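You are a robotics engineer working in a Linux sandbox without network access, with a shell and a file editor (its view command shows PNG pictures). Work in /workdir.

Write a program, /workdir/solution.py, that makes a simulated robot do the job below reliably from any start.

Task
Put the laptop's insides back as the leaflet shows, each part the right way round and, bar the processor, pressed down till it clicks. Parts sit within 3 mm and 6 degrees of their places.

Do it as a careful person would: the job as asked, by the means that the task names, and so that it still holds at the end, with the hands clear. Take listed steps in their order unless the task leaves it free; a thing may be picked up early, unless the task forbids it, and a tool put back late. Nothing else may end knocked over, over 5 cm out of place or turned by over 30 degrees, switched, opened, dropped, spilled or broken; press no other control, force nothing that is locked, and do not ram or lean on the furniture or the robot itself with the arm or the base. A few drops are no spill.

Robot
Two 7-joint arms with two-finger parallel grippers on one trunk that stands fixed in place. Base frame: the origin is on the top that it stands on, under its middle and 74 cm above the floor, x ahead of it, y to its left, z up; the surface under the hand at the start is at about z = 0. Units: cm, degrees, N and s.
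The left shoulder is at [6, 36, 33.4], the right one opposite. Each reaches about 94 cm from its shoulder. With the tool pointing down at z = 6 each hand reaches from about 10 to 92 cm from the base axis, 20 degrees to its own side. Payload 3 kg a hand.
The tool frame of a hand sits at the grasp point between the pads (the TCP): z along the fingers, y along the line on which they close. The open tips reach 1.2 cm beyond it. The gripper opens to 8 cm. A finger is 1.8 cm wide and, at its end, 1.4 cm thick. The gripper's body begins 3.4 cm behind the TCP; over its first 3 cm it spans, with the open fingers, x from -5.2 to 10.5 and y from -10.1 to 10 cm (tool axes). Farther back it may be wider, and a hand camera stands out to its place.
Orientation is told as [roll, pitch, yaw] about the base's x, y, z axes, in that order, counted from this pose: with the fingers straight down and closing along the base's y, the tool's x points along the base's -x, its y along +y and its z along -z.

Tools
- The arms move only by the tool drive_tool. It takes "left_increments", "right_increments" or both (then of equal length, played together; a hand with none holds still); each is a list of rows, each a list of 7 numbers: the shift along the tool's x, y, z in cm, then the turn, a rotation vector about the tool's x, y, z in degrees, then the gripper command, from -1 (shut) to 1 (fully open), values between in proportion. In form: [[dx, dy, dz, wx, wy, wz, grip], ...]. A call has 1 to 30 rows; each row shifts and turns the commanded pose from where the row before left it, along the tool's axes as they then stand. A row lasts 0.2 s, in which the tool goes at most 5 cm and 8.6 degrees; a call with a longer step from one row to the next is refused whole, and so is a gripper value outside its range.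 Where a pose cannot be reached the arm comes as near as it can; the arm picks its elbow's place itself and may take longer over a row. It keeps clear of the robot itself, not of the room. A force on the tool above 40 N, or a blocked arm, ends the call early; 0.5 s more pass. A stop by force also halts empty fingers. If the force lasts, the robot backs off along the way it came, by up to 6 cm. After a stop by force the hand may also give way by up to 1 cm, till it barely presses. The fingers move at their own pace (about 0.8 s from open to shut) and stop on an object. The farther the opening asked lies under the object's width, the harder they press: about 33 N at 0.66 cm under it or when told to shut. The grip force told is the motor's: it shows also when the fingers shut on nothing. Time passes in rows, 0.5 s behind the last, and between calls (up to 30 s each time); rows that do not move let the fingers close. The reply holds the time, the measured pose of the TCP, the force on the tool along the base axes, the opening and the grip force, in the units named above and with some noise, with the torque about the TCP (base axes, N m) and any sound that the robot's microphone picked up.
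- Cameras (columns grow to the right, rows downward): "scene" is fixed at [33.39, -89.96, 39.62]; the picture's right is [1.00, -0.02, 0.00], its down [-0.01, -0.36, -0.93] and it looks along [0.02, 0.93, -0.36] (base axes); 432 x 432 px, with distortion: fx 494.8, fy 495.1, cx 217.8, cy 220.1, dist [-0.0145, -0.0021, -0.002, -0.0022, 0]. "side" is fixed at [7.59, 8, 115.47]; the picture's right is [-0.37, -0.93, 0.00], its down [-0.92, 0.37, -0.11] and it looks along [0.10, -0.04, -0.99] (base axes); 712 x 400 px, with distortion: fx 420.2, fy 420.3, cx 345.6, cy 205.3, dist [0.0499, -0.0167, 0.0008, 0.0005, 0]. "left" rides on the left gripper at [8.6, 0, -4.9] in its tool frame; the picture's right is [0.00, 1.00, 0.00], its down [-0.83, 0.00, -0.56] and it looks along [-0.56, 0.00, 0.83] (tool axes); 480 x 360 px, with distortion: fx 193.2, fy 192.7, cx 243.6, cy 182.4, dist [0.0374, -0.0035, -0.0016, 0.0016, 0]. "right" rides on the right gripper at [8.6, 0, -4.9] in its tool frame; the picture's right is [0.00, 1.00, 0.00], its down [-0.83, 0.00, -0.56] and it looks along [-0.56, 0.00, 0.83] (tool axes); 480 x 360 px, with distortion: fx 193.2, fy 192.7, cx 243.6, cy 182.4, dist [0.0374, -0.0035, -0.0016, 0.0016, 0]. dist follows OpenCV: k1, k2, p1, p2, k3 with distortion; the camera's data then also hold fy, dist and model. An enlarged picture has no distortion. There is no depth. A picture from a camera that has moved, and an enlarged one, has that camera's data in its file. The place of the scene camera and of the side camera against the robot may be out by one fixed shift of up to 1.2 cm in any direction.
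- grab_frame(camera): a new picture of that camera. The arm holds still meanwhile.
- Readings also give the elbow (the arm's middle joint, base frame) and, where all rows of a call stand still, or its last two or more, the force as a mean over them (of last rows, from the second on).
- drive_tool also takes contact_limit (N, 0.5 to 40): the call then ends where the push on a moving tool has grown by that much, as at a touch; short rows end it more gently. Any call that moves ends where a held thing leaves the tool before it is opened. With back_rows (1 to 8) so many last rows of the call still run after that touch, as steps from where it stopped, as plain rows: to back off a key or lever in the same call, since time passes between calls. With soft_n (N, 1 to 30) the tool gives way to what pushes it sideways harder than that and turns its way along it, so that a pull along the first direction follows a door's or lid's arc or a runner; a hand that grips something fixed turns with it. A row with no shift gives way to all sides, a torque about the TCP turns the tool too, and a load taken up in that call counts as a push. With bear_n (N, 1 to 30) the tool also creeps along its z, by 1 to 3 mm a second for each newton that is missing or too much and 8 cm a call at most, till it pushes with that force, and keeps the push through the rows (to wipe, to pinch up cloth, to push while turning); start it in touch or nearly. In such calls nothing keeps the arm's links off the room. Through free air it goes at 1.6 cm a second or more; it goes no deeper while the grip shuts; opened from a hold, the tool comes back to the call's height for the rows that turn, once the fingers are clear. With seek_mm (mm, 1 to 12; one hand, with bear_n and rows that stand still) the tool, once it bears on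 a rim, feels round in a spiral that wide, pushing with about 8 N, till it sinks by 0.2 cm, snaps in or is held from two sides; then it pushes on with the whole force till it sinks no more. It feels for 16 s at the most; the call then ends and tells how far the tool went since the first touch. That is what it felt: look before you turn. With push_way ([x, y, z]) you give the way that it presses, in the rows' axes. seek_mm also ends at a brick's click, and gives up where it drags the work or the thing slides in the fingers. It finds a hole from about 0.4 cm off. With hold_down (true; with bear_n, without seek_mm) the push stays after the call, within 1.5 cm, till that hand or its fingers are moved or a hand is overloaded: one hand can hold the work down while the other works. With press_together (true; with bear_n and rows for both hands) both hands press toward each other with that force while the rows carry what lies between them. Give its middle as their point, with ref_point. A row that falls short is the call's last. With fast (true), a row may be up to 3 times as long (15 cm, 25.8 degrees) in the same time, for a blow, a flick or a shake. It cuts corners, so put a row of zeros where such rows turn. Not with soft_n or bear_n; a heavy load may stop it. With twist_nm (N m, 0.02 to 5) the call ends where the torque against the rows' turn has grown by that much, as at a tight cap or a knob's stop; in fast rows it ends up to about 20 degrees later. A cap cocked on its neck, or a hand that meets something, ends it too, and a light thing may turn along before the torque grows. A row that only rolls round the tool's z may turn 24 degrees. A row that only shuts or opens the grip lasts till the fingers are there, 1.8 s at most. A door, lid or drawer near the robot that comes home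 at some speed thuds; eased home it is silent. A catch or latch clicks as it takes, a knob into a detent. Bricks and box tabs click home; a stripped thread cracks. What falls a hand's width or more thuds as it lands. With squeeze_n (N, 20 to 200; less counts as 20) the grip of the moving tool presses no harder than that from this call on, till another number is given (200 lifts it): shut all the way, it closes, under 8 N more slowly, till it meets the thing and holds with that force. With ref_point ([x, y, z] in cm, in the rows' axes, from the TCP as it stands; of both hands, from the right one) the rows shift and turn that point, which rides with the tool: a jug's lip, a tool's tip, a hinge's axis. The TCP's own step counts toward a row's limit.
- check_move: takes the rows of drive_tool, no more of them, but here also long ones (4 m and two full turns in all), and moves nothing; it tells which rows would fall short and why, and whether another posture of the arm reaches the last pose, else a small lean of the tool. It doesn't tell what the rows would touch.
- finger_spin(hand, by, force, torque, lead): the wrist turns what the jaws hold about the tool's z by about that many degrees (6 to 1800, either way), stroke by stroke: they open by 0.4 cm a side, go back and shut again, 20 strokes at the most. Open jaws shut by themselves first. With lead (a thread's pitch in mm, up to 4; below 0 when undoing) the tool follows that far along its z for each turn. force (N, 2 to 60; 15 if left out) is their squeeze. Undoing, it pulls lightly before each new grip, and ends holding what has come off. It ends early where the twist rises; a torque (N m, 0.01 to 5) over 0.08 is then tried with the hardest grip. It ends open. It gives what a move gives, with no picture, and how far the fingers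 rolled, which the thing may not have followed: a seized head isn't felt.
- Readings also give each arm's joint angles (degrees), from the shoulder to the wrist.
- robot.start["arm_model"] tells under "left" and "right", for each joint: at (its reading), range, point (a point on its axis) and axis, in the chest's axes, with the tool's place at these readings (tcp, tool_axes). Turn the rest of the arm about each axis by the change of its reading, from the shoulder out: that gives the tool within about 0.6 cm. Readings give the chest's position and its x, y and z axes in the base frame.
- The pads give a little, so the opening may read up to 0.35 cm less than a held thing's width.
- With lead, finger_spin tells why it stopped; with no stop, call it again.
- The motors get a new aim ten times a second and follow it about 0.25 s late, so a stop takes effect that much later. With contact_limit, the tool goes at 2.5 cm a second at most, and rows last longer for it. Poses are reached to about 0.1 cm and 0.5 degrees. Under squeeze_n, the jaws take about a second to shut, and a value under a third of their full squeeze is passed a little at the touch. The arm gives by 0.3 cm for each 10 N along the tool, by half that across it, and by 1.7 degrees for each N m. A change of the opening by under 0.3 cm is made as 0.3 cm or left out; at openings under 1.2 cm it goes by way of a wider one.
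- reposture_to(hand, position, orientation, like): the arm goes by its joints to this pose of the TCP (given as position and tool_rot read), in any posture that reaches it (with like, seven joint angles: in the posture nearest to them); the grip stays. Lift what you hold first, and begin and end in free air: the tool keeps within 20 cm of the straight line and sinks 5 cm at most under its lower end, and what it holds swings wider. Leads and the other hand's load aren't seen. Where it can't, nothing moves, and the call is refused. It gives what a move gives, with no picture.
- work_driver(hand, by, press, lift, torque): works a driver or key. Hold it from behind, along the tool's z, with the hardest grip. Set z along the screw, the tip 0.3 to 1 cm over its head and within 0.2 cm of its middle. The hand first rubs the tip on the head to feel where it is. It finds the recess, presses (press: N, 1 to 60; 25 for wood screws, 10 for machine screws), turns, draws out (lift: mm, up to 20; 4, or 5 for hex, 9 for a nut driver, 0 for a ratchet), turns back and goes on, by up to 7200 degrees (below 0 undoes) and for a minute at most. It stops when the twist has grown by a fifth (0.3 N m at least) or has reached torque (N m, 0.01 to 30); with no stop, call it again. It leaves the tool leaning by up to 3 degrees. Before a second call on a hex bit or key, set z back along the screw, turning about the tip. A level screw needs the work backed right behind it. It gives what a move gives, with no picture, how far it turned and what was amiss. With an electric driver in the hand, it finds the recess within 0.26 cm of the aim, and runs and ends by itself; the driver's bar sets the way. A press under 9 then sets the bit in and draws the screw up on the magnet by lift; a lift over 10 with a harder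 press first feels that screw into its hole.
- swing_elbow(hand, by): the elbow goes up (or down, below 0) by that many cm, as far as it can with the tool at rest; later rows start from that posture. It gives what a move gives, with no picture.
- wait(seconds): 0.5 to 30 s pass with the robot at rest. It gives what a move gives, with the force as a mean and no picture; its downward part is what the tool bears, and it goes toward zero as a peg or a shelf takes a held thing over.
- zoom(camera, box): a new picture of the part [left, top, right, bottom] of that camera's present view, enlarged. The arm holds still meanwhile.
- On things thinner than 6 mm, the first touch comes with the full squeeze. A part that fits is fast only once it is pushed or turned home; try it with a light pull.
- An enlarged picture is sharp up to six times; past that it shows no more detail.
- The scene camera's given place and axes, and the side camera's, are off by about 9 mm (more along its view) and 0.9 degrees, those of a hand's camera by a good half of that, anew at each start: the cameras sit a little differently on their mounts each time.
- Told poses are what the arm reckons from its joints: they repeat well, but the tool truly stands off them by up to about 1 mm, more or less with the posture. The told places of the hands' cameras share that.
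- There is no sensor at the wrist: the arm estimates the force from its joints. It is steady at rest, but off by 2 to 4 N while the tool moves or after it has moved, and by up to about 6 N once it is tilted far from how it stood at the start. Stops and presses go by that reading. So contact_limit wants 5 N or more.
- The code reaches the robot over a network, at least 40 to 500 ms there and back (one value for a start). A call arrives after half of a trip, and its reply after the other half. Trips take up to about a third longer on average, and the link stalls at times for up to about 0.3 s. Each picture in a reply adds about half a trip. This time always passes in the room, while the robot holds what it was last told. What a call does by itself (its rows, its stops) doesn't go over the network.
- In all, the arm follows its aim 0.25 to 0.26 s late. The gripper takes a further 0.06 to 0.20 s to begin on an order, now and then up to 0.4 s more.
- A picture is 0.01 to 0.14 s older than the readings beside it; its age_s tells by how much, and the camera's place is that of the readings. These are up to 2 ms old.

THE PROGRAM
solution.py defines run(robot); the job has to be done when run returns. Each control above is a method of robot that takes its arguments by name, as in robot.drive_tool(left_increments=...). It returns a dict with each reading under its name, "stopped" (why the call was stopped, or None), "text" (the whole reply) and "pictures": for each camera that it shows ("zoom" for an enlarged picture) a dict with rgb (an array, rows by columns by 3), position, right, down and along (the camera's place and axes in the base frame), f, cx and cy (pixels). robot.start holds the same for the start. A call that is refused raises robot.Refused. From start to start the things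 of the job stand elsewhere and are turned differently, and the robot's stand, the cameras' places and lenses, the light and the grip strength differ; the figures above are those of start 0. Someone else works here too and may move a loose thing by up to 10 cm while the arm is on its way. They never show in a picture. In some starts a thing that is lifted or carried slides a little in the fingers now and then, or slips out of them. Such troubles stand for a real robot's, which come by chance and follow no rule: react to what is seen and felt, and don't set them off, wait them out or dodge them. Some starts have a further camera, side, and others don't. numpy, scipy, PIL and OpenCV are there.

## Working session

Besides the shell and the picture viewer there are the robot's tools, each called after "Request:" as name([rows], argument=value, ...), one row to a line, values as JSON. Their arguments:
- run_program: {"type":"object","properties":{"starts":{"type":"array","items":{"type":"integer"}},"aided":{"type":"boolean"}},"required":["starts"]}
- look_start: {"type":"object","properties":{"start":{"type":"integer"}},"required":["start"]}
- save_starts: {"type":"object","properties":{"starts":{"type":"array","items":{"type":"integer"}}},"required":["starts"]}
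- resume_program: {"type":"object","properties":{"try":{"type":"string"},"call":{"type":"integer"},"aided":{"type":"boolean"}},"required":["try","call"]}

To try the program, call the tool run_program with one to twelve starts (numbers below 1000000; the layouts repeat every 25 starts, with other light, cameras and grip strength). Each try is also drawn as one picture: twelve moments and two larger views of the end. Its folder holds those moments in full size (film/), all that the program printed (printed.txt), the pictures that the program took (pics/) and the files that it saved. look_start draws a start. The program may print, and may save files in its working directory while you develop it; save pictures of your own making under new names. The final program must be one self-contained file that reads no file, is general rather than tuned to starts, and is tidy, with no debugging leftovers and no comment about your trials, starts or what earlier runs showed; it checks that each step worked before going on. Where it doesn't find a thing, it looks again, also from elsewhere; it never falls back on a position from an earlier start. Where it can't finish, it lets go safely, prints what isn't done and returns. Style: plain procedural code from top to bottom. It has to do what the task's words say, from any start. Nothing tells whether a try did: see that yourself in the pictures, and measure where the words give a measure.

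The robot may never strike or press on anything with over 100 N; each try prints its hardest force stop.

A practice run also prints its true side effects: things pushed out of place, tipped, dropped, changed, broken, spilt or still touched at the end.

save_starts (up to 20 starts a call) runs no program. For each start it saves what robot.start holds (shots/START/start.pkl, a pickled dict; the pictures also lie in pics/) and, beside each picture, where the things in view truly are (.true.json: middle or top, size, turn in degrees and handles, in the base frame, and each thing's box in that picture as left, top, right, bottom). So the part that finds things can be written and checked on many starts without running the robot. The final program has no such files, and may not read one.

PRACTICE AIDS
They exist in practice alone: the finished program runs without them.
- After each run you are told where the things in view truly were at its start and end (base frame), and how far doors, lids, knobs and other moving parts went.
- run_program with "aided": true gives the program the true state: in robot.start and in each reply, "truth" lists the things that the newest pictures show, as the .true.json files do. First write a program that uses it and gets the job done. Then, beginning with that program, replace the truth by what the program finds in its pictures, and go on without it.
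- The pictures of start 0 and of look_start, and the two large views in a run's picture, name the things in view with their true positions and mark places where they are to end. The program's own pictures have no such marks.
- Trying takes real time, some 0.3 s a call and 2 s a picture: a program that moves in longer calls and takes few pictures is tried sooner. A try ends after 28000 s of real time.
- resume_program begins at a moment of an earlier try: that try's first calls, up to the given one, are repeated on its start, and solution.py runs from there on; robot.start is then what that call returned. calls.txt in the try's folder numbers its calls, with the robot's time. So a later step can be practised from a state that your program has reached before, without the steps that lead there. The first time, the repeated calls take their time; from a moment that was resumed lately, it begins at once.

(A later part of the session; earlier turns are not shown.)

```bash
cd /workdir && cat src/e_room.py src/f_find.py
```

```text
# ---------------------------------------------------------------- the room, and moving through it

CELL, CORNER, MAP_SIZE = 0.1, np.array([-20.0, -100.0]), (1150, 1950)
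ROOM = Record(fixed=np.zeros(MAP_SIZE, np.float32), tall=[], frame=None, case={}, parts=[])


def stamp(heights, body, pose):
    """Raises the height map to the top of the body."""
    planes = body.planes @ inverse(pose)
    for index, (corners, _) in enumerate(body.solids):
        cells = (apply(pose, corners)[:, :2] - CORNER) / CELL
        (x0, y0), (x1, y1) = np.clip([cells.min(0), cells.max(0) + 2], 0, MAP_SIZE).astype(int)
        x, y = CORNER[0] + CELL * np.arange(x0, x1)[:, None], CORNER[1] + CELL * np.arange(y0, y1)
        top, bottom = np.inf, -np.inf
        for a, b, c, d in planes[body.owner == index]:
            level = -(a * x + b * y + d - 0.03 * np.hypot(a, b)) / (c if abs(c) > 1e-6 else 1e-6)
            top, bottom = (np.minimum(top, level), bottom) if c > -1e-6 else (top, np.maximum(bottom, level))
        heights[x0:x1, y0:y1] = np.maximum(heights[x0:x1, y0:y1], np.where(top > bottom, top, 0))


def height_maps(without=None):
    """The heights of all that is known: as they are, and widened by margins."""
    heights = ROOM.fixed.copy()
    for part in ROOM.parts:
        if part.pose is not None and part is not without:
            stamp(heights, part.kind.body, part.pose)
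    return Record(plain=heights, **{name: cv2.dilate(heights, np.ones((cells, cells)))
                                    for name, cells in (("sharp", 3), ("roomy", 7), ("wide", 21))})


def height_at(heights, points):
    cells = np.clip((points[..., :2] - CORNER) / CELL + 0.5, 0, np.array(MAP_SIZE) - 1).astype(int)
    return heights[cells[..., 0], cells[..., 1]]


def room_below(heights, pose, points):
    points = apply(pose, points)
    return float(np.min(points[:, 2] - height_at(heights, points)))


def skin(solids, spacing):
    """Points all over the outside of the solids."""
    found = []
    for corners, _ in solids:
        for a, b, c in corners[ConvexHull(corners).simplices]:
            count = int(np.linalg.norm([a - b, b - c, c - a], axis=1).max() / spacing) + 2
            u, v = np.mgrid[:count + 1, :count + 1].reshape(2, -1, 1) / count
            found.append((a + u * (b - a) + v * (c - a))[(u + v)[:, 0] < 1.001])
    found = np.concatenate(found)
    return found[np.unique(np.round(found / spacing * 1.2), axis=0, return_index=True)[1]]


FINGER = [joined(box(-0.75, 0.75, 0, 1.4, 1.2, TIP, None), box(-0.9, 0.9, 0, 1.4, -1.0, 1.1, None)),
          joined(box(-0.9, 0.9, 0.8, 1.4, -1.1, -1.0, None), box(-1.05, 1.05, 1.0, 2.7, -3.4, -2.8, None))]
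PALM = [joined(box(-1.4, 1.4, -9.8, 9.8, -3.5, -3.4, None), box(-3.1, 3.1, -10.3, 10.3, -12.5, -9, None)),
        box(-5.6, -3, -1.8, 1.8, -11.5, -6, None),
        joined(*[box(x, x + 0.1, -1.5, 1.5, z, z + 0.1, None) for x, z in ((10.5, -5.8), (12.5, -9), (7.6, -7.2), (3, -13))]),
        disc(0, 0, 6.5, -26, -12, None)]
FINGER_POINTS = np.r_[skin(FINGER, 0.25), FINGER[0][0]]
PALM_POINTS = skin(PALM, 1.5)


def finger_points(opening):
    one = FINGER_POINTS + [0, opening / 2, 0]
    return np.r_[one, one * [1, -1, 1]]


def hand_shape(opening):
    fingers = [((corners + [0, opening / 2, 0]) * [1, side, 1], None) for corners, _ in FINGER for side in (-1, 1)]
    return shape(fingers + PALM[:1])


def outer_points(hand):
    """Points on the hand and on what it holds, in the tool frame."""
    points = np.r_[PALM_POINTS, finger_points(ROBOT.opening[hand])[::12]]
    load = ROBOT.held[hand]
    return points if load is None else np.r_[points, apply(load.part.in_hand, load.part.kind.points)]


def heading_of(pose):
    """The tool's turn about the upright, and its lean apart from that turn."""
    lean = pose @ DOWN
    yaw = np.degrees(np.arctan2(lean[1, 0] - lean[0, 1], lean[0, 0] + lean[1, 1]))
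    return yaw, rotation_of(turn(z=-yaw) @ lean)


def way_across(hand, start, goal, roll, band):
    """Poses from start to goal that keep off the shoulder, within a band of x and within the wrist's range."""
    ends = np.array([start[:3, 3], goal[:3, 3]])
    (yaw, lean), (last_yaw, last_lean) = heading_of(start), heading_of(goal)
    spin = bearing(hand, ends[1]) - bearing(hand, ends[0]) + SIDE[hand] * (roll - ROBOT.now[hand + "_joint angles"][6])
    spin += (last_yaw - yaw - spin + 180) % 360 - 180
    radii = np.linalg.norm((ends - shoulder(hand))[:, :2], axis=1)
    count = int(max(1, np.ceil(np.linalg.norm(ends[1] - ends[0]) / 4), np.ceil(max(abs(spin), *np.abs(last_lean - lean)) / 7.5)))
    poses = []
    for share in np.linspace(0, 1, count + 1):
        place = ends[0] + share * (ends[1] - ends[0])
        outward = (place - shoulder(hand)) * [1, 1, 0]
        least = min(radii[0] + share * (radii[1] - radii[0]), 34)
        x, y, _ = shoulder(hand) + unit(outward) * max(np.linalg.norm(outward), least)
        poses.append(shift(np.clip(x, *band), y, place[2]) @ turn(z=yaw + share * spin) @ turn(*(lean + share * (last_lean - lean))) @ DOWN)
    return [*between(start, poses[0]), *poses, *between(goal, poses[-1])[::-1]]


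def between(start, end):
    count = int(np.ceil(gap(end, start)[0] / 4 - 0.01))
    return [nudged(start, difference(end, start) * index / count) for index in range(count)]


def raised(pose, by):
    return shift(z=by) @ pose


def arrived(hand, goal):
    distance, angle = gap(tool_pose(hand), goal)
    return distance < 0.7 and angle < 3


def clear_ways(hand, goal, roll, maps):
    """Ways to above the goal that keep clear of all that is known and stay as low as they can: one in each band of x."""
    start, points = tool_pose(hand), outer_points(hand)
    if room_below(maps.wide, raised(start, 4), points) < 0:
        steps = [shift(*apply(turn(z=angle), [1.5, 0, 1])) @ start for angle in range(0, 360, 45)]
        start = max(steps, key=lambda pose: room_below(maps.wide, pose, points))
    for lowest, band in [(3, (-9, 90)), (3, (22, 52)), (3, (30, 45)), (3, (36, 38)), (17, (36, 38))]:
        way = way_across(hand, start, goal, roll, band)
        lifts = np.array([max(0, lowest - pose[2, 3], 1.9 - room_below(maps.wide, pose, points)) for pose in way])
        steps = np.abs(np.subtract.outer(*[np.arange(len(way))] * 2))
        lifts = np.max(lifts - 2.5 * np.maximum(steps - 1, 0), axis=1)
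        if lifts.max() < 26:
            yield [raised(pose, lift) for pose, lift in zip(way, lifts)]


def stretch(hand, maps):
    """Takes the hand into free air and the arm into its easiest posture."""
    free = pointing((40, 28 * SIDE[hand], 32), 0)
    joints = posture(hand, free).joints
    call("swing_elbow", hand=hand, by=25)
    way = next(clear_ways(hand, free, joints[6], maps), None)
    if way is None or drive(hand, *way, free) or gap(tool_pose(hand), free)[0] > 12:
        raise Trouble(f"the {hand} hand cannot get into free air")
    try:
        call("reposture_to", hand=hand, position=free[:3, 3].tolist(), orientation=[0, 0, 0], like=joints.tolist())
    except ROBOT.api.Refused:
        raise Trouble(f"the {hand} arm cannot take up its posture")


def travel(hand, goal, maps=None, onward=()):
    """Goes up, across and down to the goal, if the arm can go on from there to the onward poses."""
    maps, stance = maps or height_maps(), posture(hand, goal)
    if stance is None:
        raise Trouble(f"the {hand} hand cannot reach {goal[:3, 3].round()}")
    for stretched in (False, True):
        way = next((way for way in clear_ways(hand, goal, stance.joints[6], maps) if in_reach(hand, [*way, goal, *onward])), None)
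        if way or stretched:
            break
        stretch(hand, maps)
    if way is None:
        raise Trouble(f"the {hand} hand has no way to {goal[:3, 3].round()}")
    rise = difference(goal, way[-1])[2]
    stopped = drive(hand, *way, *[raised(goal, height) for height in (1.5, 0) if height <= abs(rise)])
    if not stopped and not arrived(hand, goal):
        stopped = drive(hand, goal, pace=2)
    if stopped or not arrived(hand, goal):
        raise Trouble(f"the {hand} hand did not get to {goal[:3, 3].round()}: {stopped or 'it fell short'}")


def gets_to(hand, goal, maps=None):
    try:
        travel(hand, goal, maps)
    except Trouble:
        return False
    return True


def park(hand):
    rest = pointing((36, 62 * SIDE[hand], 36), 40 * SIDE[hand])
    if gap(tool_pose(hand), rest)[0] > 3:
        travel(hand, rest)


def use(hand):
    """Takes the other hand out of the way and unwinds this arm."""
    ROBOT.busy = hand
    park(HANDS[hand == "right"])
    if is_twisted(hand):
        stretch(hand, height_maps())


def aimed_at(target, distance, yaw, pitch):
    """The tool pose whose camera sees the target from that distance, clear of the fingers."""
    pose = pointing((0, 0, 0), yaw, pitch)
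    sight = apply(pose, [-np.sin(np.radians(28)), 0, np.cos(np.radians(28))])
    return shift(*(target - distance * sight - apply(pose, CAMERA[:3, 3]))) @ pose


def within_reach(hand, pose, maps, clearance=2.0):
    return room_below(maps.wide, pose, outer_points(hand)) > clearance and posture(hand, pose)


def line_is_free(maps, eye, target):
    points = target + np.linspace(0.2, 1, 30)[:, None] * (eye - target)
    return bool(np.all(points[:, 2] > height_at(maps.plain, points)))


def vantage(hand, target, distance, maps, sidesteps=(0,), leaning=28, turned=0):
    """Tool poses, side by side, from which to look at the target; None if there are none."""
    choices = sorted((abs(pitch - leaning) / 12 + abs(yaw - turned) / 50, yaw, pitch)
                     for yaw in range(-150, 181, 30) for pitch in (28, 16, 40, 4, 52, -8, 64, -20))
    for _, yaw, pitch in choices:
        middle = aimed_at(target, distance, bearing(hand, target) + yaw, pitch)
        poses = [middle @ shift(y=sidestep) for sidestep in sidesteps]
        stances = [line_is_free(maps, (pose @ CAMERA)[:3, 3], target) and within_reach(hand, pose, maps) for pose in poses]
        if all(stance and stance.strain < 1.5 for stance in stances):
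            return poses
    return None


def picture_of(hand, target, width):
    view = look(hand, target, width)
    view.hiding = [(hand_shape(ROBOT.now[hand + "_grip_width"]), tool_pose(hand)), *ROOM.tall]
    return view


def hand_for(place):
    """The hand in use, unless the place lies well on the other hand's side."""
    return ROBOT.busy if SIDE[ROBOT.busy] * place[1] > -np.clip(0.6 * place[0], 8, 20) else HANDS[ROBOT.busy == "right"]


def views_of(target, distance, width, sidesteps=(0,), **preferences):
    """Pictures of a place from about that distance; none if no hand gets there."""
    maps, nearer = height_maps(), hand_for(target)
    for hand in (nearer, HANDS[nearer == "right"]):
        ROBOT.opening[hand] = 8
        for extra in (0, 5, 12):
            poses = vantage(hand, target, distance + extra, maps, np.multiply(sidesteps, distance + extra), **preferences)
            if not poses:
                continue
            try:
                use(hand)
                views = []
                for pose in poses:
                    travel(hand, pose, maps)
                    views.append(picture_of(hand, target, width))
                return views
            except Trouble:
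                continue
    return []
# ---------------------------------------------------------------- searching pictures for shapes

LEVEL, MARGIN = 1.0, 60


def from_above(view, cell):
    """The part of the table that the view shows, laid flat."""
    if cell not in view.flattened:
        x, y = np.mgrid[-2:70:cell, -78:66:cell]
        points = np.stack([x, y, np.full_like(x, LEVEL)], -1)
        rows, columns = np.nonzero(in_picture(view, project(view, points)))
        points = points[rows.min():rows.max() + 1, columns.min():columns.max() + 1]
        pixel = np.linalg.norm(points.mean((0, 1)) - camera_of(view)[:3, 3]) / view.f
        coarse = points[::3, ::3]
        seen = unhidden(view, coarse.reshape(-1, 3)).reshape(coarse.shape[:2])
        seen = seen.repeat(3, 0).repeat(3, 1)[:points.shape[0], :points.shape[1]]
        view.flattened[cell] = Record(rgb=colours_at(view, project(view, points), 0.4 * cell / pixel), seen=seen, cell=cell,
                                      origin=points[0, 0].copy(), layers={})
    return view.flattened[cell]


def layer(flat, key):
    """How well, in per cent, each spot shows a colour, or an edge in one of eight directions."""
    if key not in flat.layers:
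        if isinstance(key, tuple):
            response = cv2.dilate(np.float32(likeness(flat.rgb, np.float32(key))), np.ones((2, 2)))
        else:
            level = np.log(flat.rgb + 25)
            slope = np.sum((cv2.Sobel(level, -1, 0, 1) + 1j * cv2.Sobel(level, -1, 1, 0)) ** 2, axis=-1) / 16
            slope /= np.abs(slope) + 0.1 ** 2
            response = np.maximum(np.real(slope * np.exp(-1j * key * np.pi / 4)), 0) ** 3 / (np.abs(slope) ** 2 + 1e-6)
            response = cv2.dilate(np.float32(response), np.ones((3, 3)))
            response = response - 0.5 * cv2.blur(response, (11, 11))
        flat.layers[key] = np.pad(np.int8(np.where(flat.seen, 100 * response, 25)), MARGIN, constant_values=25)
    return flat.layers[key]


def pattern_of(body, rest, cell):
    """Edge points and colour spots of the body, as it looks from above when it lies in the rest pose."""
    eye = apply(inverse(rest), [0, 0, 200.0])
    edges = outline(body, eye, cell, cell / 2)
    chosen = np.searchsorted(np.cumsum(edges.weight), np.linspace(0, edges.weight.sum(), 50)[1:-1])
    along = edges.along[chosen] @ rest[:3, :3].T
    rays = RANDOM.uniform(body.low, body.high, (800, 3)) - eye
    depth, faces = cast(body, eye, rays)
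    colours = np.nan_to_num(np.where(faces[:, None] >= 0, body.colours[faces], 0))
    spots = apply(rest, eye + rays * np.minimum(depth, 2)[:, None])
    patches = [(tuple(colour), spots[np.all(colours == colour, axis=1)]) for colour in np.unique(colours, axis=0) if colour.any()]
    patches = [(colour, found[:int(np.sqrt(len(found)) * 0.8)]) for colour, found in patches if len(found) > 12]
    points = apply(rest, edges.points[chosen])
    return Record(points=points, normals=np.arctan2(along[:, 1], along[:, 0]) + np.pi / 2, patches=patches, rest=rest,
                  radius=np.linalg.norm(points[:, :2], axis=1).max(), height=points[:, 2].mean(), cell=cell)


def likely_poses(view, pattern, period, count):
    """The best places and turns for the pattern in the view, with their scores."""
    flat = from_above(view, pattern.cell)
    rows, columns = flat.seen.shape
    sight = flat.origin + flat.cell * np.r_[np.argwhere(flat.seen | ~flat.seen.any()).mean(0), 0] - camera_of(view)[:3, 3]

    def mean_response(keys, points):
        cells = np.round((points - np.outer(points[:, 2] - pattern.height, sight / sight[2])) / flat.cell).astype(int) + MARGIN
        total = np.zeros((rows, columns), np.int16)
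        for key, (i, j, _) in zip(keys, cells.tolist()):
            total += layer(flat, key)[i:i + rows, j:j + columns]
        return np.maximum(total, 0) / np.float32(100 * len(cells))

    best, best_yaw = np.zeros((rows, columns), np.float32), np.zeros((rows, columns))
    for yaw in np.linspace(0, period, int(period / min(15, np.degrees(2.4 * flat.cell / pattern.radius))) + 1, endpoint=False):
        directions = np.round((pattern.normals + np.radians(yaw)) * 8 / np.pi).astype(int) % 8
        score = mean_response(directions.tolist(), apply(turn(z=yaw), pattern.points))
        for colour, spots in pattern.patches:
            score *= mean_response([colour] * len(spots), apply(turn(z=yaw), spots)) ** (2 / len(pattern.patches))
        best_yaw[score > best] = yaw
        best = np.maximum(best, score)
    peaks = np.argwhere(flat.seen & (best == cv2.dilate(best, np.ones((9, 9)))))
    peaks = peaks[np.argsort(-best[tuple(peaks.T)])[:count]]
    return [(float(best[i, j]), shift(*(flat.origin + [flat.cell * i, flat.cell * j, -pattern.height]))
             @ turn(z=best_yaw[i, j]) @ pattern.rest) for i, j in peaks]


def settled(kind, pose, view, heights):
    """The pose slid along the line of sight till the part rests on what is known to be below it."""
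    sight = pose[:3, 3] - camera_of(view)[:3, 3]
    for _ in range(2):
        points = apply(pose, kind.points)
        ground = height_at(heights, points)
        pose = shift(*sight / sight[2] * (np.percentile(ground * (ground < 4), 70) - points[:, 2].min())) @ pose
    return pose


def sighting_doubt(kind, pose, view):
    """Covariance of a pose that is known from one view alone."""
    sight = unit(pose[:3, 3] - camera_of(view)[:3, 3])
    lean = min(40 / kind.size, 10)
    doubt = doubt_about(pose, shift(*apply(pose, kind.middle)), np.array([0.2, 0.2, 0.1, lean, lean, 5]))
    doubt[:3, :3] += 0.35 ** 2 * np.outer(sight, sight)
    return doubt


def refutals(kind, place):
    """How often a part of this kind was taken to be at the place and was not there."""
    return sum(np.linalg.norm((place - other)[:2]) < 1.5 for other in kind.refuted)


def credit(kind, pose, views):
    """The evidence for the pose, weighed by whether a part is likely to lie so."""
    place, ground = apply(pose, kind.middle), height_at(ROOM.fixed, apply(pose, kind.points))
    buried = place[2] + 0.1 < np.median(ground * (ground < 1.8))
    return evidence(kind.body, pose, views) * 0.85 ** (tilt_of(pose) > 45) * 0.3 ** buried * 0.9 ** refutals(kind, place)


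def sightings(kind, views, rests, known, together=False):
    """Poses in which the views may show a part of this kind, among the things that are known."""
    def novelty(pose):
        place = apply(pose, kind.middle)
        return (1 - height_at(known.taken, place)) * 0.65 ** refutals(kind, place)

    proposals = []
    for rest in rests:
        pattern = pattern_of(kind.body, rest @ shift(*-kind.middle), 0.2 if kind.size < 7 else 0.35)
        period = kind.period if tilt_of(rest) < 1 else 360
        poses = [(score, settled(kind, pose, view, known.heights), view)
                 for view in views for score, pose in likely_poses(view, pattern, period, 6)]
        poses.sort(key=lambda proposal: -proposal[0] * novelty(proposal[1]))
        proposals += poses[:(3 if together else 10 if len(rests) == 1 else 5) * len(kind.seats)]
    found = []
    for _, pose, view in proposals:
        doubt, used = sighting_doubt(kind, pose, view), views if together else [view]
        pose = fit(kind.body, pose, used, doubt, (0.7, 0.4, 0.25, 0.15) if together else (0.7, 0.4, 0.25))
        found.append(Record(pose=pose, place=apply(pose, kind.middle), doubt=doubt, score=credit(kind, pose, used) * novelty(pose)))
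    return found


def distinct(kind, found):
    """The surest of the sightings in each place, leaving out the parts of this kind that are known."""
    kept, places = [], [middle_of(part) for part in ROOM.parts if part.kind is kind and part.pose is not None]
    for sighting in sorted(found, key=lambda sighting: -sighting.score):
        if all(np.linalg.norm((sighting.place - place)[:2]) > 0.4 + kind.size / 5 for place in places):
            kept.append(sighting)
            places.append(sighting.place)
    return kept
```

```bash
cd /workdir && cat src/g_parts.py src/h_grasp.py
```

```text
# ---------------------------------------------------------------- the parts, in the order of the leaflet

UPRIGHT, UPSIDE_DOWN = [np.eye(4)], [turn(x=180)]
LEANING = [turn(x, y) for x, y in ((26, 0), (-26, 0), (0, 26), (0, -26))]
ON_SIDE = [turn(x, y) for x, y in ((90, 0), (-90, 0), (0, 90), (0, -90))]


def kind_of_part(name, solids, period, handles, rests, base, *seats):
    """Period is the turn after which it looks the same; handles are the solids to grip it by; rests are odd ways to lie."""
    body = shape(solids)
    extent, middle = body.high - body.low, (body.low + body.high) / 2
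    turns = [turn(*vector) for vector in Rotation.create_group("O").as_rotvec(degrees=True)]
    twins = [shift(*middle) @ pose @ shift(*-middle) for pose in turns if np.all(np.abs(np.abs(apply(pose, extent)) - extent) < 0.45)]
    return Record(name=name, body=body, period=period, handles=handles, rests=rests, base=base, twins=twins,
                  seats=[shift(*seat) for seat in seats], points=skin(solids, 1.0), size=float(extent.max()), middle=middle,
                  plain=solids[0][1] == CHROME, refuted=[], leads=[])


KINDS = [kind_of_part("main board", BOARD, 360, [1], [], "case", (1.47, 4.75, 1.5)),
         kind_of_part("processor", PROCESSOR, 360, [0], LEANING, "board", (-4.84, 1.63, 0.52)),
         kind_of_part("cooling fan", FAN, 360, [0], LEANING, "case", (-12.2, 2.0, 1.28)),
         kind_of_part("heat sink", SINK, 360, [1, 5], LEANING[:2] + ON_SIDE[:2], "board", (-4.84, 1.63, 0.91)),
         kind_of_part("coin cell", COIN, 30, [0], LEANING[:1], "board", (-1.26, -3.57, 0.52)),
         kind_of_part("radio card", RADIO, 360, [0], LEANING, "board", (-6.03, -3.48, 0.52)),
         kind_of_part("memory stick", MEMORY, 360, [0], LEANING[:2], "board", (4.57, 2.93, 0.52), (4.57, -2.67, 0.52)),
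         kind_of_part("lid hinge", HINGE, 180, [1, 0], LEANING[::2] + [turn(x=105)], "case", (-12.6, 9.38, 1.28), (13.15, 9.38, 1.28)),
         kind_of_part("port board", PORTS, 360, [0, 1, 2], LEANING, "case", (13.95, 0.8, 1.28)),
         kind_of_part("power jack", JACK, 360, [0], LEANING + ON_SIDE, "case", (14.55, 5.58, 1.28)),
         kind_of_part("speaker", SPEAKER, 180, [0], LEANING[::2] + ON_SIDE[2:3], "case", (-14.29, -6.78, 1.28), (14.26, -6.78, 1.28)),
         kind_of_part("flat battery", BATTERY, 360, [0], [], "case", (4.48, -6.29, 1.28)),
         kind_of_part("hard drive", DRIVE, 360, [0], LEANING[:2], "case", (-8.12, -6.29, 1.28))]
BASES = {"case": shape(CASE), "board": KINDS[0].body}


def new_part(kind, seat):
    return Record(kind=kind, name=kind.name, seat=seat, pose=None, doubt=None, in_hand=None, seated=False, clicked=False, presses=0, tried=[])


def middle_of(part):
    return apply(part.pose, part.kind.middle)


def base_pose(hand, part):
    """The pose of the case or the board that takes the part, as this hand knows it."""
    return ROOM.case[hand] if part.kind.base == "case" else ROOM.case[hand] @ KINDS[0].seats[0]


def seat_poses(hand, part):
    return [base_pose(hand, part) @ part.seat @ turn(z=yaw) for yaw in range(0, 360, part.kind.period)]


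def nearest_seat(hand, part):
    return min(seat_poses(hand, part), key=lambda seat: gap(seat, part.pose)[1])


def doubt_about(pose, frame, sizes):
    """Covariance of a pose that may have shifted along and turned about the frame's axes by those sizes."""
    axes = frame[:3, :3]
    lever = np.radians(np.cross(axes.T, pose[:3, 3] - frame[:3, 3])).T
    slopes = np.block([[axes, lever], [np.zeros((3, 3)), axes]]) * sizes
    return slopes @ slopes.T


def lies_over(other, body, pose):
    """Whether some of the other part is right above the body."""
    points = apply(inverse(pose) @ raised(other.pose, -0.15), other.kind.points)
    return bool(np.isfinite(cast(body, points, -pose[2, :3])[0]).any())
# ---------------------------------------------------------------- choosing a grip

OFFSETS = (0, 0.5, -0.5, 1.2, -1.2, 2.4, -2.4, 4, -4)
PITCHES = (0, 12, -12, 24, -24, 35, 45)


def both_fingers(*openings):
    return np.concatenate([finger_points(opening) for opening in openings])


def grips_on(part):
    """All ways to grip the part as it lies. A grip's frame stands on top of the handle, with y across it."""
    body = part.kind.body
    upright = np.abs(part.pose[2, :3]).argmax()
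    up = np.eye(3)[upright] * np.sign(part.pose[2, upright])
    for rank, handle in enumerate(part.kind.handles):
        corners = body.solids[handle][0]
        middle, size = (corners.max(0) + corners.min(0)) / 2, np.ptp(corners, axis=0)
        for across in np.r_[np.eye(3), -np.eye(3)]:
            width, length = size @ np.abs(across), size @ np.abs(np.cross(across, up))
            if across @ up != 0 or width > 7.2:
                continue
            frame = shift(*(middle + up * size[upright] / 2))
            frame[:3, :3] = np.c_[np.cross(across, up), across, up]
            if part.name == "coin cell":
                frames, stiff = [(turn(z=yaw) @ frame, 0) for yaw in (0, 30, 60)], 4
            else:
                frames = [(frame @ shift(x=offset), abs(offset) / length ** 0.5) for offset in OFFSETS if abs(offset) < length / 2 - 0.15]
                stiff = 25 if size[upright] > 0.4 else 12
            for frame, cost in frames:
                for pitch in PITCHES:
                    yield Record(frame=frame, width=width, height=size[upright], pitch=pitch, cost=0.5 * rank + cost + abs(pitch) / stiff)


def tool_on(grip, depth):
    """The tool's pose in the part's frame when the fingers reach that deep below the top of the handle."""
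    tips = shift(-np.clip(grip.pitch / 50, -0.6, 0.6), 0, 0.75 * abs(np.sin(np.radians(grip.pitch))) - depth)
    return grip.frame @ tips @ turn(y=grip.pitch) @ DOWN @ shift(z=-TIP)


def depth_on_part(part, grip):
    """How deep the fingers can go before they meet the rest of the part."""
    points = apply(tool_on(grip, -3), both_fingers(grip.width + 0.2, grip.width + 0.9))
    points = points[np.argsort(points @ grip.frame[:3, 2])[:len(points) // 3]]
    return min(cast(part.kind.body, points, -grip.frame[:3, 2])[0].min() - 3.17, grip.height + 0.15, 1.1)


def depth_in_room(grip, pose, depth, heights, maps, spread):
    """How deep, up to depth, the fingers can go when the part is at the pose and they open by the spread."""
    fingers = both_fingers(grip.width + 0.1, grip.width + spread)
    for _ in range(4):
        tool = pose @ tool_on(grip, depth)
        room = min(room_below(heights, tool, fingers), room_below(maps.wide, tool, PALM_POINTS) - 0.3)
        if room > 0.02:
            return depth
        depth += room - 0.04
        if depth < -1:
            break
    return -1.0


def strain_at(hand, tool):
    stances = [posture(hand, pose) for pose in (tool, raised(tool, 5))]
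    crossing = max(0, -SIDE[hand] * tool[1, 3] - 8) / 12
    return max(stance.strain for stance in stances) + crossing if all(stances) else np.inf


def ways_to_pick(part, maps):
    """The grips that have room for the fingers, with their depth and the fingers' spread."""
    found = []
    for grip in grips_on(part):
        limit = depth_on_part(part, grip)
        good = min(grip.height - 0.06, 0.5)
        choices = []
        for heights, spread, cost in ((maps.roomy, 0.9, 0.0), (maps.sharp, 0.7, 0.6), (maps.sharp, 0.4, 1.2)):
            depth = depth_in_room(grip, part.pose, limit, heights, maps, spread)
            way_in = [part.pose @ tool_on(grip, depth - lift) for lift in (0.5, 1, 2, 3)]
            if depth > 0.55 * good and all(room_below(heights, tool, both_fingers(grip.width + spread)) > 0 for tool in way_in):
                choices.append((cost + 5 * max(0, 1 - depth / good), depth, spread))
                if depth >= good:
                    break
        if choices:
            cost, grip.depth, grip.spread = min(choices)
            grip.cost, grip.least = grip.cost + cost, min(good, 0.36)
            found.append(grip)
    return found


def worn(part, hand, tool):
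    """What it costs that this hand has gone for the part in much the same pose before."""
    gaps = [np.array(gap(tool, pose)) for other, pose in part.tried if other == hand]
    return sum(np.all(found < (3, 15)) + 2.5 * np.all(found < (1.5, 7)) for found in gaps)


def handy_grips(hand, part, grips, count):
    """The grips that suit this hand best."""
    found = []
    for grip in grips:
        tool = part.pose @ tool_on(grip, grip.depth)
        cost = grip.cost + strain_at(hand, tool) + worn(part, hand, tool) + 0.5 * (hand != ROBOT.busy)
        found += [Record(**{**vars(grip), "hand": hand, "cost": cost})] if np.isfinite(cost) else []
    return sorted(found, key=lambda grip: grip.cost)[:count]


def way_to_put(grip, goal, maps, to_seat, highest=0.5):
    """The plan to bring a part to the goal by this grip, or None. Where the hand has no room, it is let down a little."""
    strain = strain_at(grip.hand, goal @ tool_on(grip, grip.depth))
    if strain > 3.5:
        return None
    fingers = both_fingers(grip.width + 0.1, grip.width + 0.5)
    room = room_below(maps.sharp, goal @ tool_on(grip, grip.depth), fingers) - 0.04
    depth = min(grip.depth, max(grip.depth + room, grip.least))
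    tool = goal @ tool_on(grip, depth)
    drop = max(0, 0.02 - room_below(maps.sharp, tool, fingers), 0.3 - room_below(maps.wide, tool, PALM_POINTS))
    cramped = room_below(maps.roomy, raised(tool, drop), fingers) < -0.05
    cost = grip.cost + strain + 4 * drop + 0.8 * (drop > 0) + 0.4 * cramped
    return Record(hand=grip.hand, grip=grip, depth=depth, drop=drop, goal=goal, to_seat=to_seat, cost=cost) if drop < highest else None


def cheapest(plans):
    return min(filter(None, plans), key=lambda plan: plan.cost, default=None)


def plan_to_seat(part, grips, maps):
    """The best plan that brings the part straight to its seat, or None."""
    if tilt_of(part.pose) > 45:
        return None
    return cheapest(way_to_put(grip, seat, maps, True) for hand in HANDS
                    for grip in handy_grips(hand, part, grips, 30) for seat in seat_poses(hand, part))


def open_ground(part, rest, hand, maps):
    """Poses on open ground that is well within this hand's reach, the best for each turn."""
    x, y = np.mgrid[14:53:2.0, -40:41:2.0]
    spots = np.c_[x.ravel(), y.ravel() + ROOM.frame[1, 3], np.zeros(x.size)]
    remote = np.abs(np.linalg.norm((spots - shoulder(hand))[:, :2], axis=1) - 45) / 10
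    remote += np.maximum(0, 22 - spots[:, 0]) / 5 + np.maximum(0, spots[:, 0] - 46) / 5 + np.maximum(0, -SIDE[hand] * spots[:, 1]) / 10
    poses = []
    for yaw in range(0, 360, 45):
        pose = turn(z=yaw) @ rest @ shift(*-part.kind.middle)
        points = apply(pose, part.kind.points)
        ground = height_at(maps.wide, spots[:, None] + points).max(1)
        around = np.max([height_at(maps.wide, spots[:, None] + points + (dx, dy, 0)).max(1)
                         for dx in (-1.5, 1.5) for dy in (-1.5, 1.5)], axis=0)
        cost = np.where(ground < 0.25, remote + 1.5 * np.minimum(around - ground, 2), np.inf)
        poses += [shift(*spots[index, :2], ground[index]) @ pose for index in np.argsort(cost)[:2] if np.isfinite(cost[index])]
    return poses


def lean_needed(grip, rest, steepest):
    """By how much the part has to lean, about the line of the grip, for the hand to set it down in the rest pose."""
    x, y, z = (rest @ tool_on(grip, grip.depth))[2, :3]
    pitch = (np.degrees(np.arctan2(x, -z)) + 120) % 360 - 120
    return np.clip(pitch, -24, steepest) - pitch if abs(y) < 0.1 else np.inf


def plan_aside(part, grips, maps):
    """The best plan that sets the part down on open ground, or None. If it can be, it is tipped toward the right way up."""
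    as_it_lies = max(UPRIGHT + ON_SIDE + UPSIDE_DOWN, key=lambda rest: rest[2, :3] @ part.pose[2, :3])
    tipped = (78, 80, 4.0) if tilt_of(part.pose) > 135 else (45, 43, 0.5)
    for rest, steepest, most, highest in ((np.eye(4), *tipped), (as_it_lies, 45, 43, 0.5)):
        plans = []
        for hand in HANDS:
            spots = open_ground(part, rest, hand, maps)
            for grip in handy_grips(hand, part, [grip for grip in grips if abs(lean_needed(grip, rest, steepest)) < most], 8):
                lean = lean_needed(grip, rest, steepest)
                grip.cost += abs(lean) / 15
                for spot in spots:
                    goal = spot @ shift(*part.kind.middle) @ turn(*lean * tool_on(grip, 0)[:3, 1]) @ shift(*-part.kind.middle)
                    goal = raised(goal, apply(spot, part.kind.middle)[2] - apply(goal, part.kind.body.corners)[:, 2].min())
                    plans.append(way_to_put(grip, goal, maps, False, highest))
        if any(plans) or tilt_of(part.pose) < 45:
            break
    return cheapest(plans)


def on_tip_edge(pitch):
    """The tool's pose when the lowest edge of its fingertips is at the origin."""
    return turn(y=pitch) @ DOWN @ shift(0.75 * np.sign(pitch), 0, -TIP)


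def room_for_tips(tool, maps):
    return min(room_below(maps.sharp, tool, finger_points(0)), room_below(maps.wide, tool, PALM_POINTS))


def ways_to_touch(part, maps):
    """Poses in which the shut fingertips rest on top of the part, the handiest first."""
    corners = apply(part.pose, part.kind.body.solids[part.kind.handles[0]][0])
    middle = np.r_[corners.mean(0)[:2], corners[:, 2].max()]
    spots = [middle] + [middle + 0.55 * (corner - middle) * [1, 1, 0] for corner in corners[::len(corners) // 4]]
    choices = []
    for spot in spots:
        for yaw in range(0, 360, 20):
            for pitch in (8, 20, -20, -27, 33, 46):
                tool = shift(*spot) @ turn(z=yaw) @ on_tip_edge(pitch)
                cost = abs(pitch) / 40 + np.linalg.norm(spot - middle) / 3
                if room_for_tips(tool, maps) > 0.1:
                    choices += [Record(hand=hand, tool=tool, cost=cost + strain_at(hand, tool) + worn(part, hand, tool))
                                for hand in HANDS]
    return sorted((choice for choice in choices if choice.cost < 9), key=lambda choice: choice.cost)


def plan_to_slide(part, maps):
    """The best plan that slides the part under the fingertips to where it can be gripped, or None."""
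    touches = ways_to_touch(part, maps)[:12]
    least = min(0, room_below(maps.plain, part.pose, part.kind.points)) - 0.08
    for distance in (5, 9, 3, 14, 22):
        plans = []
        for angle in range(0, 360, 30):
            path = [shift(*apply(turn(z=angle), [length, 0, 0])) for length in range(1, distance + 1)]
            if any(room_below(maps.plain, step @ part.pose, part.kind.points) < least for step in path):
                continue
            touch = next((touch for touch in touches if all(
                room_for_tips(step @ touch.tool, maps) > 0.1 and posture(touch.hand, step @ touch.tool) for step in path[::-2])), None)
            moved = Record(**{**vars(part), "pose": path[-2] @ part.pose})
            then = touch and plan_aside(moved, ways_to_pick(moved, maps), maps)
            if then:
                plans.append(Record(hand=touch.hand, tool=touch.tool, step=path[-1], cost=touch.cost + then.cost))
        if plans:
            return cheapest(plans)
    return None
```

```bash
cd /workdir && cat src/i_handle.py src/j_survey.py
```

```text
# ---------------------------------------------------------------- picking, placing and pressing

TRIALS = 0.12 * np.array([(0, 0), (1, 0), (-1, 0), (0, 1), (0, -1), (1, -1), (-1, -1), (-1, 1), (1, 1)])  # to find a pin's hole


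def close_in(hand, goal, way, distances):
    """Nears the goal from that way in stages, each of which makes up for the lag of the last."""
    for distance in distances:
        stage = shift(*way * distance) @ goal
        stopped = drive(hand, stage, pace=0.6, contact_limit=9)
        if stopped or not arrived(hand, stage):
            raise Trouble(f"the {hand} hand did not get to {goal[:3, 3].round()}: {stopped or 'it fell short'}")


def lift(hand, height, **options):
    return drive(hand, raised(tool_pose(hand), 1), raised(tool_pose(hand), height), pace=1.2, **options)


def bear_down(hand, force):
    rows = [[0, 0, 0, 0, 0, 0, ROBOT.opening[hand] / 4 - 1]] * 6
    call("drive_tool", **{hand + "_increments": rows}, bear_n=force, push_way=(-tool_pose(hand)[2, :3]).tolist(), soft_n=3)


def press_with(hand, push):
    """Moves the aim of the tool, which is held fast, so that it pushes more nearly with that force."""
    step = (push + np.array(ROBOT.now[hand + "_force"])) / 26
    step *= min(1, 0.4 / (np.linalg.norm(step) + 1e-6))
    row = [*map(float, step @ tool_pose(hand)[:3, :3] / 3), 0, 0, 0, ROBOT.opening[hand] / 4 - 1]
    return call("drive_tool", **{hand + "_increments": [row] * 3})["stopped"]


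def holds(hand, width):
    opening = ROBOT.now[hand + "_grip_width"]
    return -0.4 < opening - width < 0.5 and opening > ROBOT.opening[hand] + 0.12


def check_hold(hand, part, grip):
    """Measures how the part sits between the fingers, in which it may have slid down or swung."""
    tool, body = tool_pose(hand), part.kind.body
    guess = tool @ part.in_hand
    view = picture_of(hand, apply(guess, part.kind.middle), 1.3 * part.kind.size + 2.5)
    still = doubt_about(guess, tool @ shift(z=1), np.array([0.06, 0.05, 0.06, 0.7, 2, 0.7]))
    slid = doubt_about(guess, tool @ shift(z=1), np.array([0.15, 0.05, 0.15, 0.7, 10, 0.7])) + np.diag([0, 0, 0.2, 0, 0, 0])
    fits = []
    for doubt, reaches, cost in ((still, (0.3, 0.2, 0.12, 0.08), 0), (slid, (1.0, 0.6, 0.4, 0.25, 0.12, 0.08), 0.1)):
        pose = fit(body, guess, [view], doubt, reaches)
        fits.append(Record(pose=pose, cost=cost - edge_score(body, pose, [view])))
    best = cheapest(fits)
    if not holds(hand, grip.width) or best.cost > -0.18:
        raise Trouble(f"the {part.name} is not in the fingers as it should be")
    part.in_hand = inverse(tool) @ best.pose


def draw_out(hand, load):
    """Pulls a gripped part, one end of which is caught under the case, away from the case."""
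    place = apply(inverse(ROOM.frame) @ load.origin, load.part.kind.middle)
    way = ROOM.frame[:3, :3] @ unit((place - np.clip(place, [*-CASE_EDGE, 0], [*CASE_EDGE, 0])) * [1, 1, 0])
    start = tool_pose(hand)[:3, 3]
    for _ in range(60 * bool(way.any())):
        if (tool_pose(hand)[:3, 3] - start) @ way > 2.5 or press_with(hand, 24 * way):
            break
        if np.linalg.norm(ROBOT.now[hand + "_force"]) > 18:
            call("wait", seconds=4)
    load.origin = shift(*(tool_pose(hand)[:3, 3] - start) * [1, 1, 0]) @ load.origin


def go_above(part, plan):
    use(plan.hand)
    ROBOT.opening[plan.hand] = plan.grip.width + plan.grip.spread
    travel(plan.hand, part.pose @ tool_on(plan.grip, plan.depth - 3.5), onward=[part.pose @ tool_on(plan.grip, plan.depth)])


def pick_up(part, plan):
    """Takes the part, starting from just above it."""
    hand, grip, body = plan.hand, plan.grip, part.kind.body
    view = picture_of(hand, middle_of(part), 1.3 * part.kind.size + 3)
    pose = fit(body, part.pose, [view], [0.1, 0.1, 0.03, 0.3, 0.3, 1], (0.3, 0.15, 0.1))
    if edge_score(body, pose, [view]) < 0.3:
        part.kind.refuted.append(middle_of(part))
        raise Trouble(f"the {part.name} is no longer where it was")
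    part.pose, way = pose, pose[:3, :3] @ grip.frame[:3, 2]
    goal = pose @ tool_on(grip, plan.depth)
    close_in(hand, goal, way, plan.depth + np.array([1.2, 0.4]))
    shallow = min(plan.depth, grip.height) < 0.4
    drive(hand, shift(*way * (-0.2 if shallow else 0)) @ goal, pace=0.12, contact_limit=5)
    if (tool_pose(hand) - goal)[:3, 3] @ way > max(0.15, plan.depth / 2):
        raise Trouble(f"the fingers met something on their way round the {part.name}")
    set_fingers(hand, grip.width - 0.38 if shallow else 0)
    if not holds(hand, grip.width):
        raise Trouble(f"the {part.name} was not gripped as planned")
    part.in_hand = inverse(tool_pose(hand)) @ pose
    part.in_hand[1, 3] = inverse(tool_on(grip, plan.depth))[1, 3]
    part.pose, part.clicked, ROBOT.held[hand] = None, False, Record(part=part, plan=plan, origin=pose)
    if lift(hand, 3.5, contact_limit=22):
        drive(hand, pose @ inverse(part.in_hand), pace=0.4)
        draw_out(hand, ROBOT.held[hand])
        if lift(hand, 3.5, contact_limit=22):
            raise Trouble(f"the {part.name} did not come up")
    check_hold(hand, part, grip)


def seat_as_seen(hand, part, seat):
    """The seat's pose, measured afresh past the held part."""
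    view = picture_of(hand, seat[:3, 3], part.kind.size + 9)
    view.hiding.append((part.kind.body, tool_pose(hand) @ part.in_hand))
    view.hiding += [(other.kind.body, other.pose) for other in ROOM.parts
                    if other.seated and other.kind.body is not BASES[part.kind.base]]
    base = base_pose(hand, part)
    doubt = doubt_about(base, seat, np.array([0.1, 0.1, 0.04, 0.1, 0.1, 0.3]))
    return fit(BASES[part.kind.base], base, [view], doubt, (0.3, 0.15, 0.1)) @ inverse(base) @ seat


def release(hand):
    """Opens the fingers a little and lifts them off."""
    part = ROBOT.held[hand].part
    part.pose, ROBOT.held[hand] = tool_pose(hand) @ part.in_hand, None
    part.doubt = doubt_about(part.pose, shift(*middle_of(part)), np.array([0.15, 0.15, 0.25, 5, 5, 3]))
    set_fingers(hand, ROBOT.now[hand + "_grip_width"] + 0.7)
    lift(hand, 4)


def put_down(part, plan):
    hand, pose = plan.hand, plan.goal
    travel(hand, raised(pose @ inverse(part.in_hand), 3.2), onward=[pose @ inverse(part.in_hand)])
    check_hold(hand, part, plan.grip)
    if plan.to_seat:
        pose = seat_as_seen(hand, part, pose)
    goal = pose @ inverse(part.in_hand)
    entry = 0.25 - room_below(height_maps().roomy, pose, part.kind.points)
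    clicks = ROBOT.clicks
    for dx, dy in TRIALS:
        close_in(hand, shift(dx, dy) @ goal, UP, max(entry, plan.drop + 0.25) + np.array([0.2, 0] if dx or dy else [1.0, 0.45, 0]))
        drive(hand, shift(dx, dy, plan.drop - 0.05) @ goal, pace=0.1, contact_limit=5)
        if not plan.to_seat or difference(tool_pose(hand), goal)[2] < plan.drop + 0.52:
            break
    release(hand)
    part.pose, part.clicked = raised(pose, 0.15 * plan.to_seat), ROBOT.clicks > clicks


def let_go(hand):
    """Puts what the hand still holds back where it came from, or else down where it is."""
    load = ROBOT.held[hand]
    if load and ROBOT.now[hand + "_grip_width"] > max(0.5, ROBOT.opening[hand] + 0.12):
        try:
            goal = load.origin @ inverse(load.part.in_hand)
            if gap(tool_pose(hand), goal)[0] > 2:
                travel(hand, raised(goal, 3))
                drive(hand, raised(goal, 1), pace=0.6, contact_limit=7)
        except Trouble:
            pass
        drive(hand, raised(tool_pose(hand), 1 - tool_pose(hand)[2, 3]), pace=0.3, contact_limit=5)
    if load:
        release(hand)
        load.part.pose = raised(load.part.pose, min(0, LEVEL - middle_of(load.part)[2] + 0.5))
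    elif tool_pose(hand)[2, 3] < 6:
        if ROBOT.now[hand + "_grip_width"] > ROBOT.opening[hand] + 0.5:
            set_fingers(hand, ROBOT.now[hand + "_grip_width"] + 0.5)
        lift(hand, 4)


def way_to_press(part):
    """The hand and the pose in which its shut fingertips rest on the middle of the part."""
    maps, body = height_maps(part), part.kind.body
    x, y = body.solids[1][0].mean(0)[:2] if part.name == "main board" else (0, 0)
    spots = [(x + dx, y + dy, 5) for dx in (-0.4, 0.4, 0) for dy in (-0.6, 0.6, 0)]
    top = part.pose @ shift(x, y, 5 - cast(body, np.array(spots), -UP)[0].min())
    choices = []
    for hand in HANDS:
        for yaw in range(0, 360, 90):
            for pitch in (0, 12, -12, 24):
                tool = top @ turn(z=yaw) @ on_tip_edge(pitch)
                cost = strain_at(hand, tool) + abs(pitch) / 20 + 12 * max(0, 0.2 - room_for_tips(tool, maps)) + 0.7 * (hand != ROBOT.busy)
                choices.append(Record(hand=hand, tool=tool, cost=cost + gap(tool, tool_pose(hand))[1] / 300 + worn(part, hand, tool)))
    return cheapest(choices)


def touch(hand, tool, onward=()):
    """Sets the shut fingertips down at the tool pose."""
    use(hand)
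    ROBOT.opening[hand] = 0
    travel(hand, raised(tool, 2.5), onward=[tool, *onward])
    close_in(hand, tool, UP, [0.8])
    drive(hand, raised(tool, -0.4), pace=0.15, contact_limit=5)


def press_home(part):
    """Presses the part down till it clicks."""
    plan, clicks = way_to_press(part), ROBOT.clicks
    part.tried.append((plan.hand, plan.tool))
    touch(plan.hand, plan.tool)
    for force in (12, 20, 30):
        if ROBOT.clicks == clicks:
            bear_down(plan.hand, force)
    lift(plan.hand, 4)
    part.clicked |= ROBOT.clicks > clicks


def slide(part):
    """Slides the part under the fingertips to where it can be gripped. Tells whether there was a way."""
    plan = plan_to_slide(part, height_maps(part))
    if plan:
        part.tried.append((plan.hand, plan.tool))
        touch(plan.hand, plan.tool, [plan.step @ plan.tool])
        tool = tool_pose(plan.hand)
        drive(plan.hand, plan.step @ tool, pace=0.4, bear_n=6, push_way=(-tool[2, :3]).tolist())
        lift(plan.hand, 4)
        part.pose = plan.step @ part.pose
    return plan is not None
# ---------------------------------------------------------------- looking for the case and the parts

def furnish(case, leaflet=None):
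    """Enters the case, and the things that stand round it, into the map. Till it is found, the leaflet gets ample room."""
    ROOM.frame = shift(*case[:2, 3]) @ turn(z=heading_of(case @ DOWN)[0])
    stands = [ROOM.frame @ shift(x, 16.5) for x in (-4.5, 4.5)] if leaflet is None else [leaflet]
    ROOM.tall = [(shape(ROBOT_BODY), np.eye(4)), (shape(SURROUNDINGS), ROOM.frame), *[(shape([joined(*LEAFLET)]), pose) for pose in stands]]
    ROOM.fixed[:] = 0
    for body, pose in [*ROOM.tall, (shape(CASE + MATS), ROOM.frame)]:
        stamp(ROOM.fixed, body, pose)


def find_leaflet():
    """The pose of the leaflet's stand, from pictures of its lower corners, or None."""
    body = shape(LEAFLET)
    views = [view for x in (-23, 23) for view in views_of(apply(ROOM.frame, [x, 15, LEVEL]), 32, 36)]
    for view in views:
        view.hiding = view.hiding[:1]
    poses = [fit(body, ROOM.frame @ shift(x, 18.3) @ turn(z=yaw), views, [1, 1, 0.01, 0.01, 0.01, 2], (1.5, 0.8, 0.4))
             for x in (-4, -2, 0, 2, 4) for yaw in (-3, 0, 3)]
    best = max(poses, key=lambda pose: edge_score(body, pose, views, 0.15))
    return best if edge_score(body, best, views, 0.15) > 0.3 else None


def find_case():
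    case = BASES["case"]
    stamp(ROOM.fixed, shape(ROBOT_BODY), np.eye(4))
    use("right")
    for y in (-8, 8, -26):
        target = np.array([36, y, LEVEL])
        if not gets_to("right", aimed_at(target, 42, 0, 24)):
            continue
        view = picture_of("right", target, 80)
        poses = [fit(case, pose, [view], [0.5, 0.5, 0.5, 1, 1, 1], (1.5, 1.0, 0.5))
                 for _, pose in likely_poses(view, pattern_of(case, np.eye(4), 0.4), 360, 3)]
        poses = [pose @ turn(z=yaw) for pose in poses for yaw in (0, 180)]
        best = max(poses, key=lambda pose: evidence(case, pose, [view]))
        if evidence(case, best, [view]) > 0.25:
            return best
    raise Trouble("the case was not found")


def calibrate(hand, rough):
    """Looks at the case from several sides, to learn where it is and how this hand's camera sits and sees."""
    case, maps, middle, pairs = BASES["case"], height_maps(), apply(rough, [0, 0, 1.2]), []
    for distance in (22, 26, 30):
        use(hand)
        for yaw, pitch in ((-80, 30), (-80, 0), (0, 4), (0, 30), (80, 30), (80, 4)):
            pose = aimed_at(middle, distance, bearing(hand, middle) - SIDE[hand] * yaw, pitch)
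            if within_reach(hand, pose, maps) and gets_to(hand, pose, maps):
                pairs.append([picture_of(hand, apply(rough, [x, 0, 1.2]), 26) for x in (-8, 8)])
        if len(pairs) > 3:
            ROOM.case[hand], views = calibrate_mount(hand, case, rough, pairs), sum(pairs, [])
            own, seen = face_colours(case, ROOM.case[hand], views)
            WHITE_BALANCE[hand] *= 0.92 * np.array(GREY) / np.median(seen[np.all(own == GREY, axis=1)], axis=0)
            if edge_score(case, ROOM.case[hand], views) > 0.42:
                return views
    raise Trouble(f"the {hand} camera does not see the case clearly")


def known_things(kind):
    """Maps their heights and, from 0 to 1, how far they could pass for a part of this kind."""
    taken = np.zeros(MAP_SIZE, np.float32)
    stamp(taken, shape([solid for solid in CASE if solid[1] == STEEL] + [box(-100, -51, -40, 40, 0, 1, None)]), ROOM.frame)
    for part in ROOM.parts:
        if part.pose is not None:
            stamp(taken, shape(BOARD[1:2]) if part.name == "main board" else part.kind.body, raised(part.pose, 1))
    taken = np.maximum(0.5 * (taken > 0), 0.25 * kind.plain * (ROOM.fixed > 0.9))
    return Record(heights=height_maps().plain, taken=cv2.dilate(np.float32(taken), np.ones((5, 5))))


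def recognise(parts, views, together=False):
    """Searches the views for these parts, the large ones first. Those that are not seen are left without a pose."""
    for part in parts:
        part.pose = None
    for kind in sorted(KINDS, key=lambda kind: (kind.plain, -kind.size)):
        wanted = [part for part in parts if part.kind is kind]
        if not wanted or not views:
            continue
        known, found = known_things(kind), []
        for rests, enough in ((UPRIGHT, 0.5 + 0.1 * kind.plain), (kind.rests, 0.35), (UPSIDE_DOWN, 0)):
            found = distinct(kind, found + sightings(kind, views, rests, known, together))
            if sum(sighting.score > enough for sighting in found) >= len(wanted):
                break
        found = [sighting for sighting in found if sighting.score > 0.16]
        for part, sighting in zip(wanted, found):
            part.pose, part.doubt = sighting.pose, sighting.doubt
        if len(views) > 2:
            kind.leads = found[len(wanted):len(wanted) + 3]


def survey(round_number):
    """Looks all over the table for the loose parts, in each round from other places."""
    views, sway = [], (0, 8, -8)[round_number % 3]
    for row, across in enumerate((-44, -27, -9, 9, 27, 44)[::SIDE[ROBOT.busy]]):
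        for x in (12, 33, 55)[::1 if row % 2 else -1]:
            spots = np.array([(x + dx, ROOM.frame[1, 3] - across + sway + dy, LEVEL) for dx in range(-10, 11, 2) for dy in range(-10, 11, 2)])
            spots = spots[height_at(cv2.dilate(ROOM.fixed, np.ones((61, 61))), spots) < 2.5]
            if len(spots):
                target = min(spots, key=lambda spot: np.hypot(spot[0] - x, spot[1] - ROOM.frame[1, 3] + across - sway))
                views += views_of(target, 35, 45, turned=5 * sway)
    recognise([part for part in ROOM.parts if not part.seated], views)


def levelled(kind, pose, views):
    """The pose set level on the ground below it, if that suits the views as well."""
    axis = np.abs(pose[2, :3]).argmax()
    up = pose[:3, axis] * np.sign(pose[2, axis])
    middle = shift(*apply(pose, kind.middle))
    level = middle @ turn(*np.degrees(np.cross(up, UP))) @ inverse(middle) @ pose
    ground = np.percentile(height_at(ROOM.fixed, apply(level, kind.points)), 70)
    rise = ground - apply(level, kind.body.corners)[:, 2].min()
    if up[2] < 0.99 or ground > 1 or abs(rise) > 0.25:
        return pose
    level = fit(kind.body, raised(level, rise), views, [0.2, 0.2, 0.005, 0.02, 0.02, 3], (0.15, 0.1))
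    return level if evidence(kind.body, level, views) > 0.87 * evidence(kind.body, pose, views) else pose


def examine(part):
    """Measures the part's pose from two close pictures. Tells whether it is there."""
    kind, place = part.kind, middle_of(part)
    views = views_of(place, 13 + kind.size / 2, 1.3 * kind.size + 5, (-0.3, 0.3), turned=60 * (len(kind.refuted) % 3))
    if not views:
        part.pose = None
        return False
    best = fit(kind.body, part.pose, views, part.doubt, (0.6, 0.4, 0.25, 0.15, 0.1))
    if credit(kind, best, views) < 0.5:
        recognise([part], views, together=True)
        if part.pose is not None:
            best = max(best, fit(kind.body, part.pose, views, part.doubt, (0.15, 0.1)), key=lambda pose: credit(kind, pose, views))
    doubt = np.array([0.15, 0.15, 0.15, 3, 3, 3])
    if credit(kind, best, views) < 0.5 or tilt_of(best) > 20:
        twins = [fit(kind.body, best @ twin, views, doubt, (0.4, 0.25, 0.15, 0.1)) for twin in kind.twins]
        best = max([best, *twins], key=lambda pose: credit(kind, pose, views))
    part.pose = levelled(kind, best, views)
    part.doubt = doubt_about(part.pose, shift(*middle_of(part)), doubt)
    if credit(kind, part.pose, views) > (0.41 if kind.plain else 0.3):
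        return True
    kind.refuted.append(place)
    part.pose = None
    return False


def is_found(part):
    """Examines the part's supposed place, and then other places where one of its kind may have shown."""
    while part.pose is None or not examine(part):
        if not part.kind.leads:
            return False
        lead = part.kind.leads.pop(0)
        part.pose, part.doubt = lead.pose, lead.doubt
    return True


def locate(part):
    """Finds the part: where it was last seen, else near there, else anywhere on the table."""
    if part.pose is not None:
        place = middle_of(part)
        if examine(part):
            return
        recognise([part], views_of(place, 30, 38))
    for round_number in range(1, 6):
        if is_found(part):
            return
        if round_number < 5:
            survey(round_number)
    raise Trouble(f"the {part.name} was not found")
```

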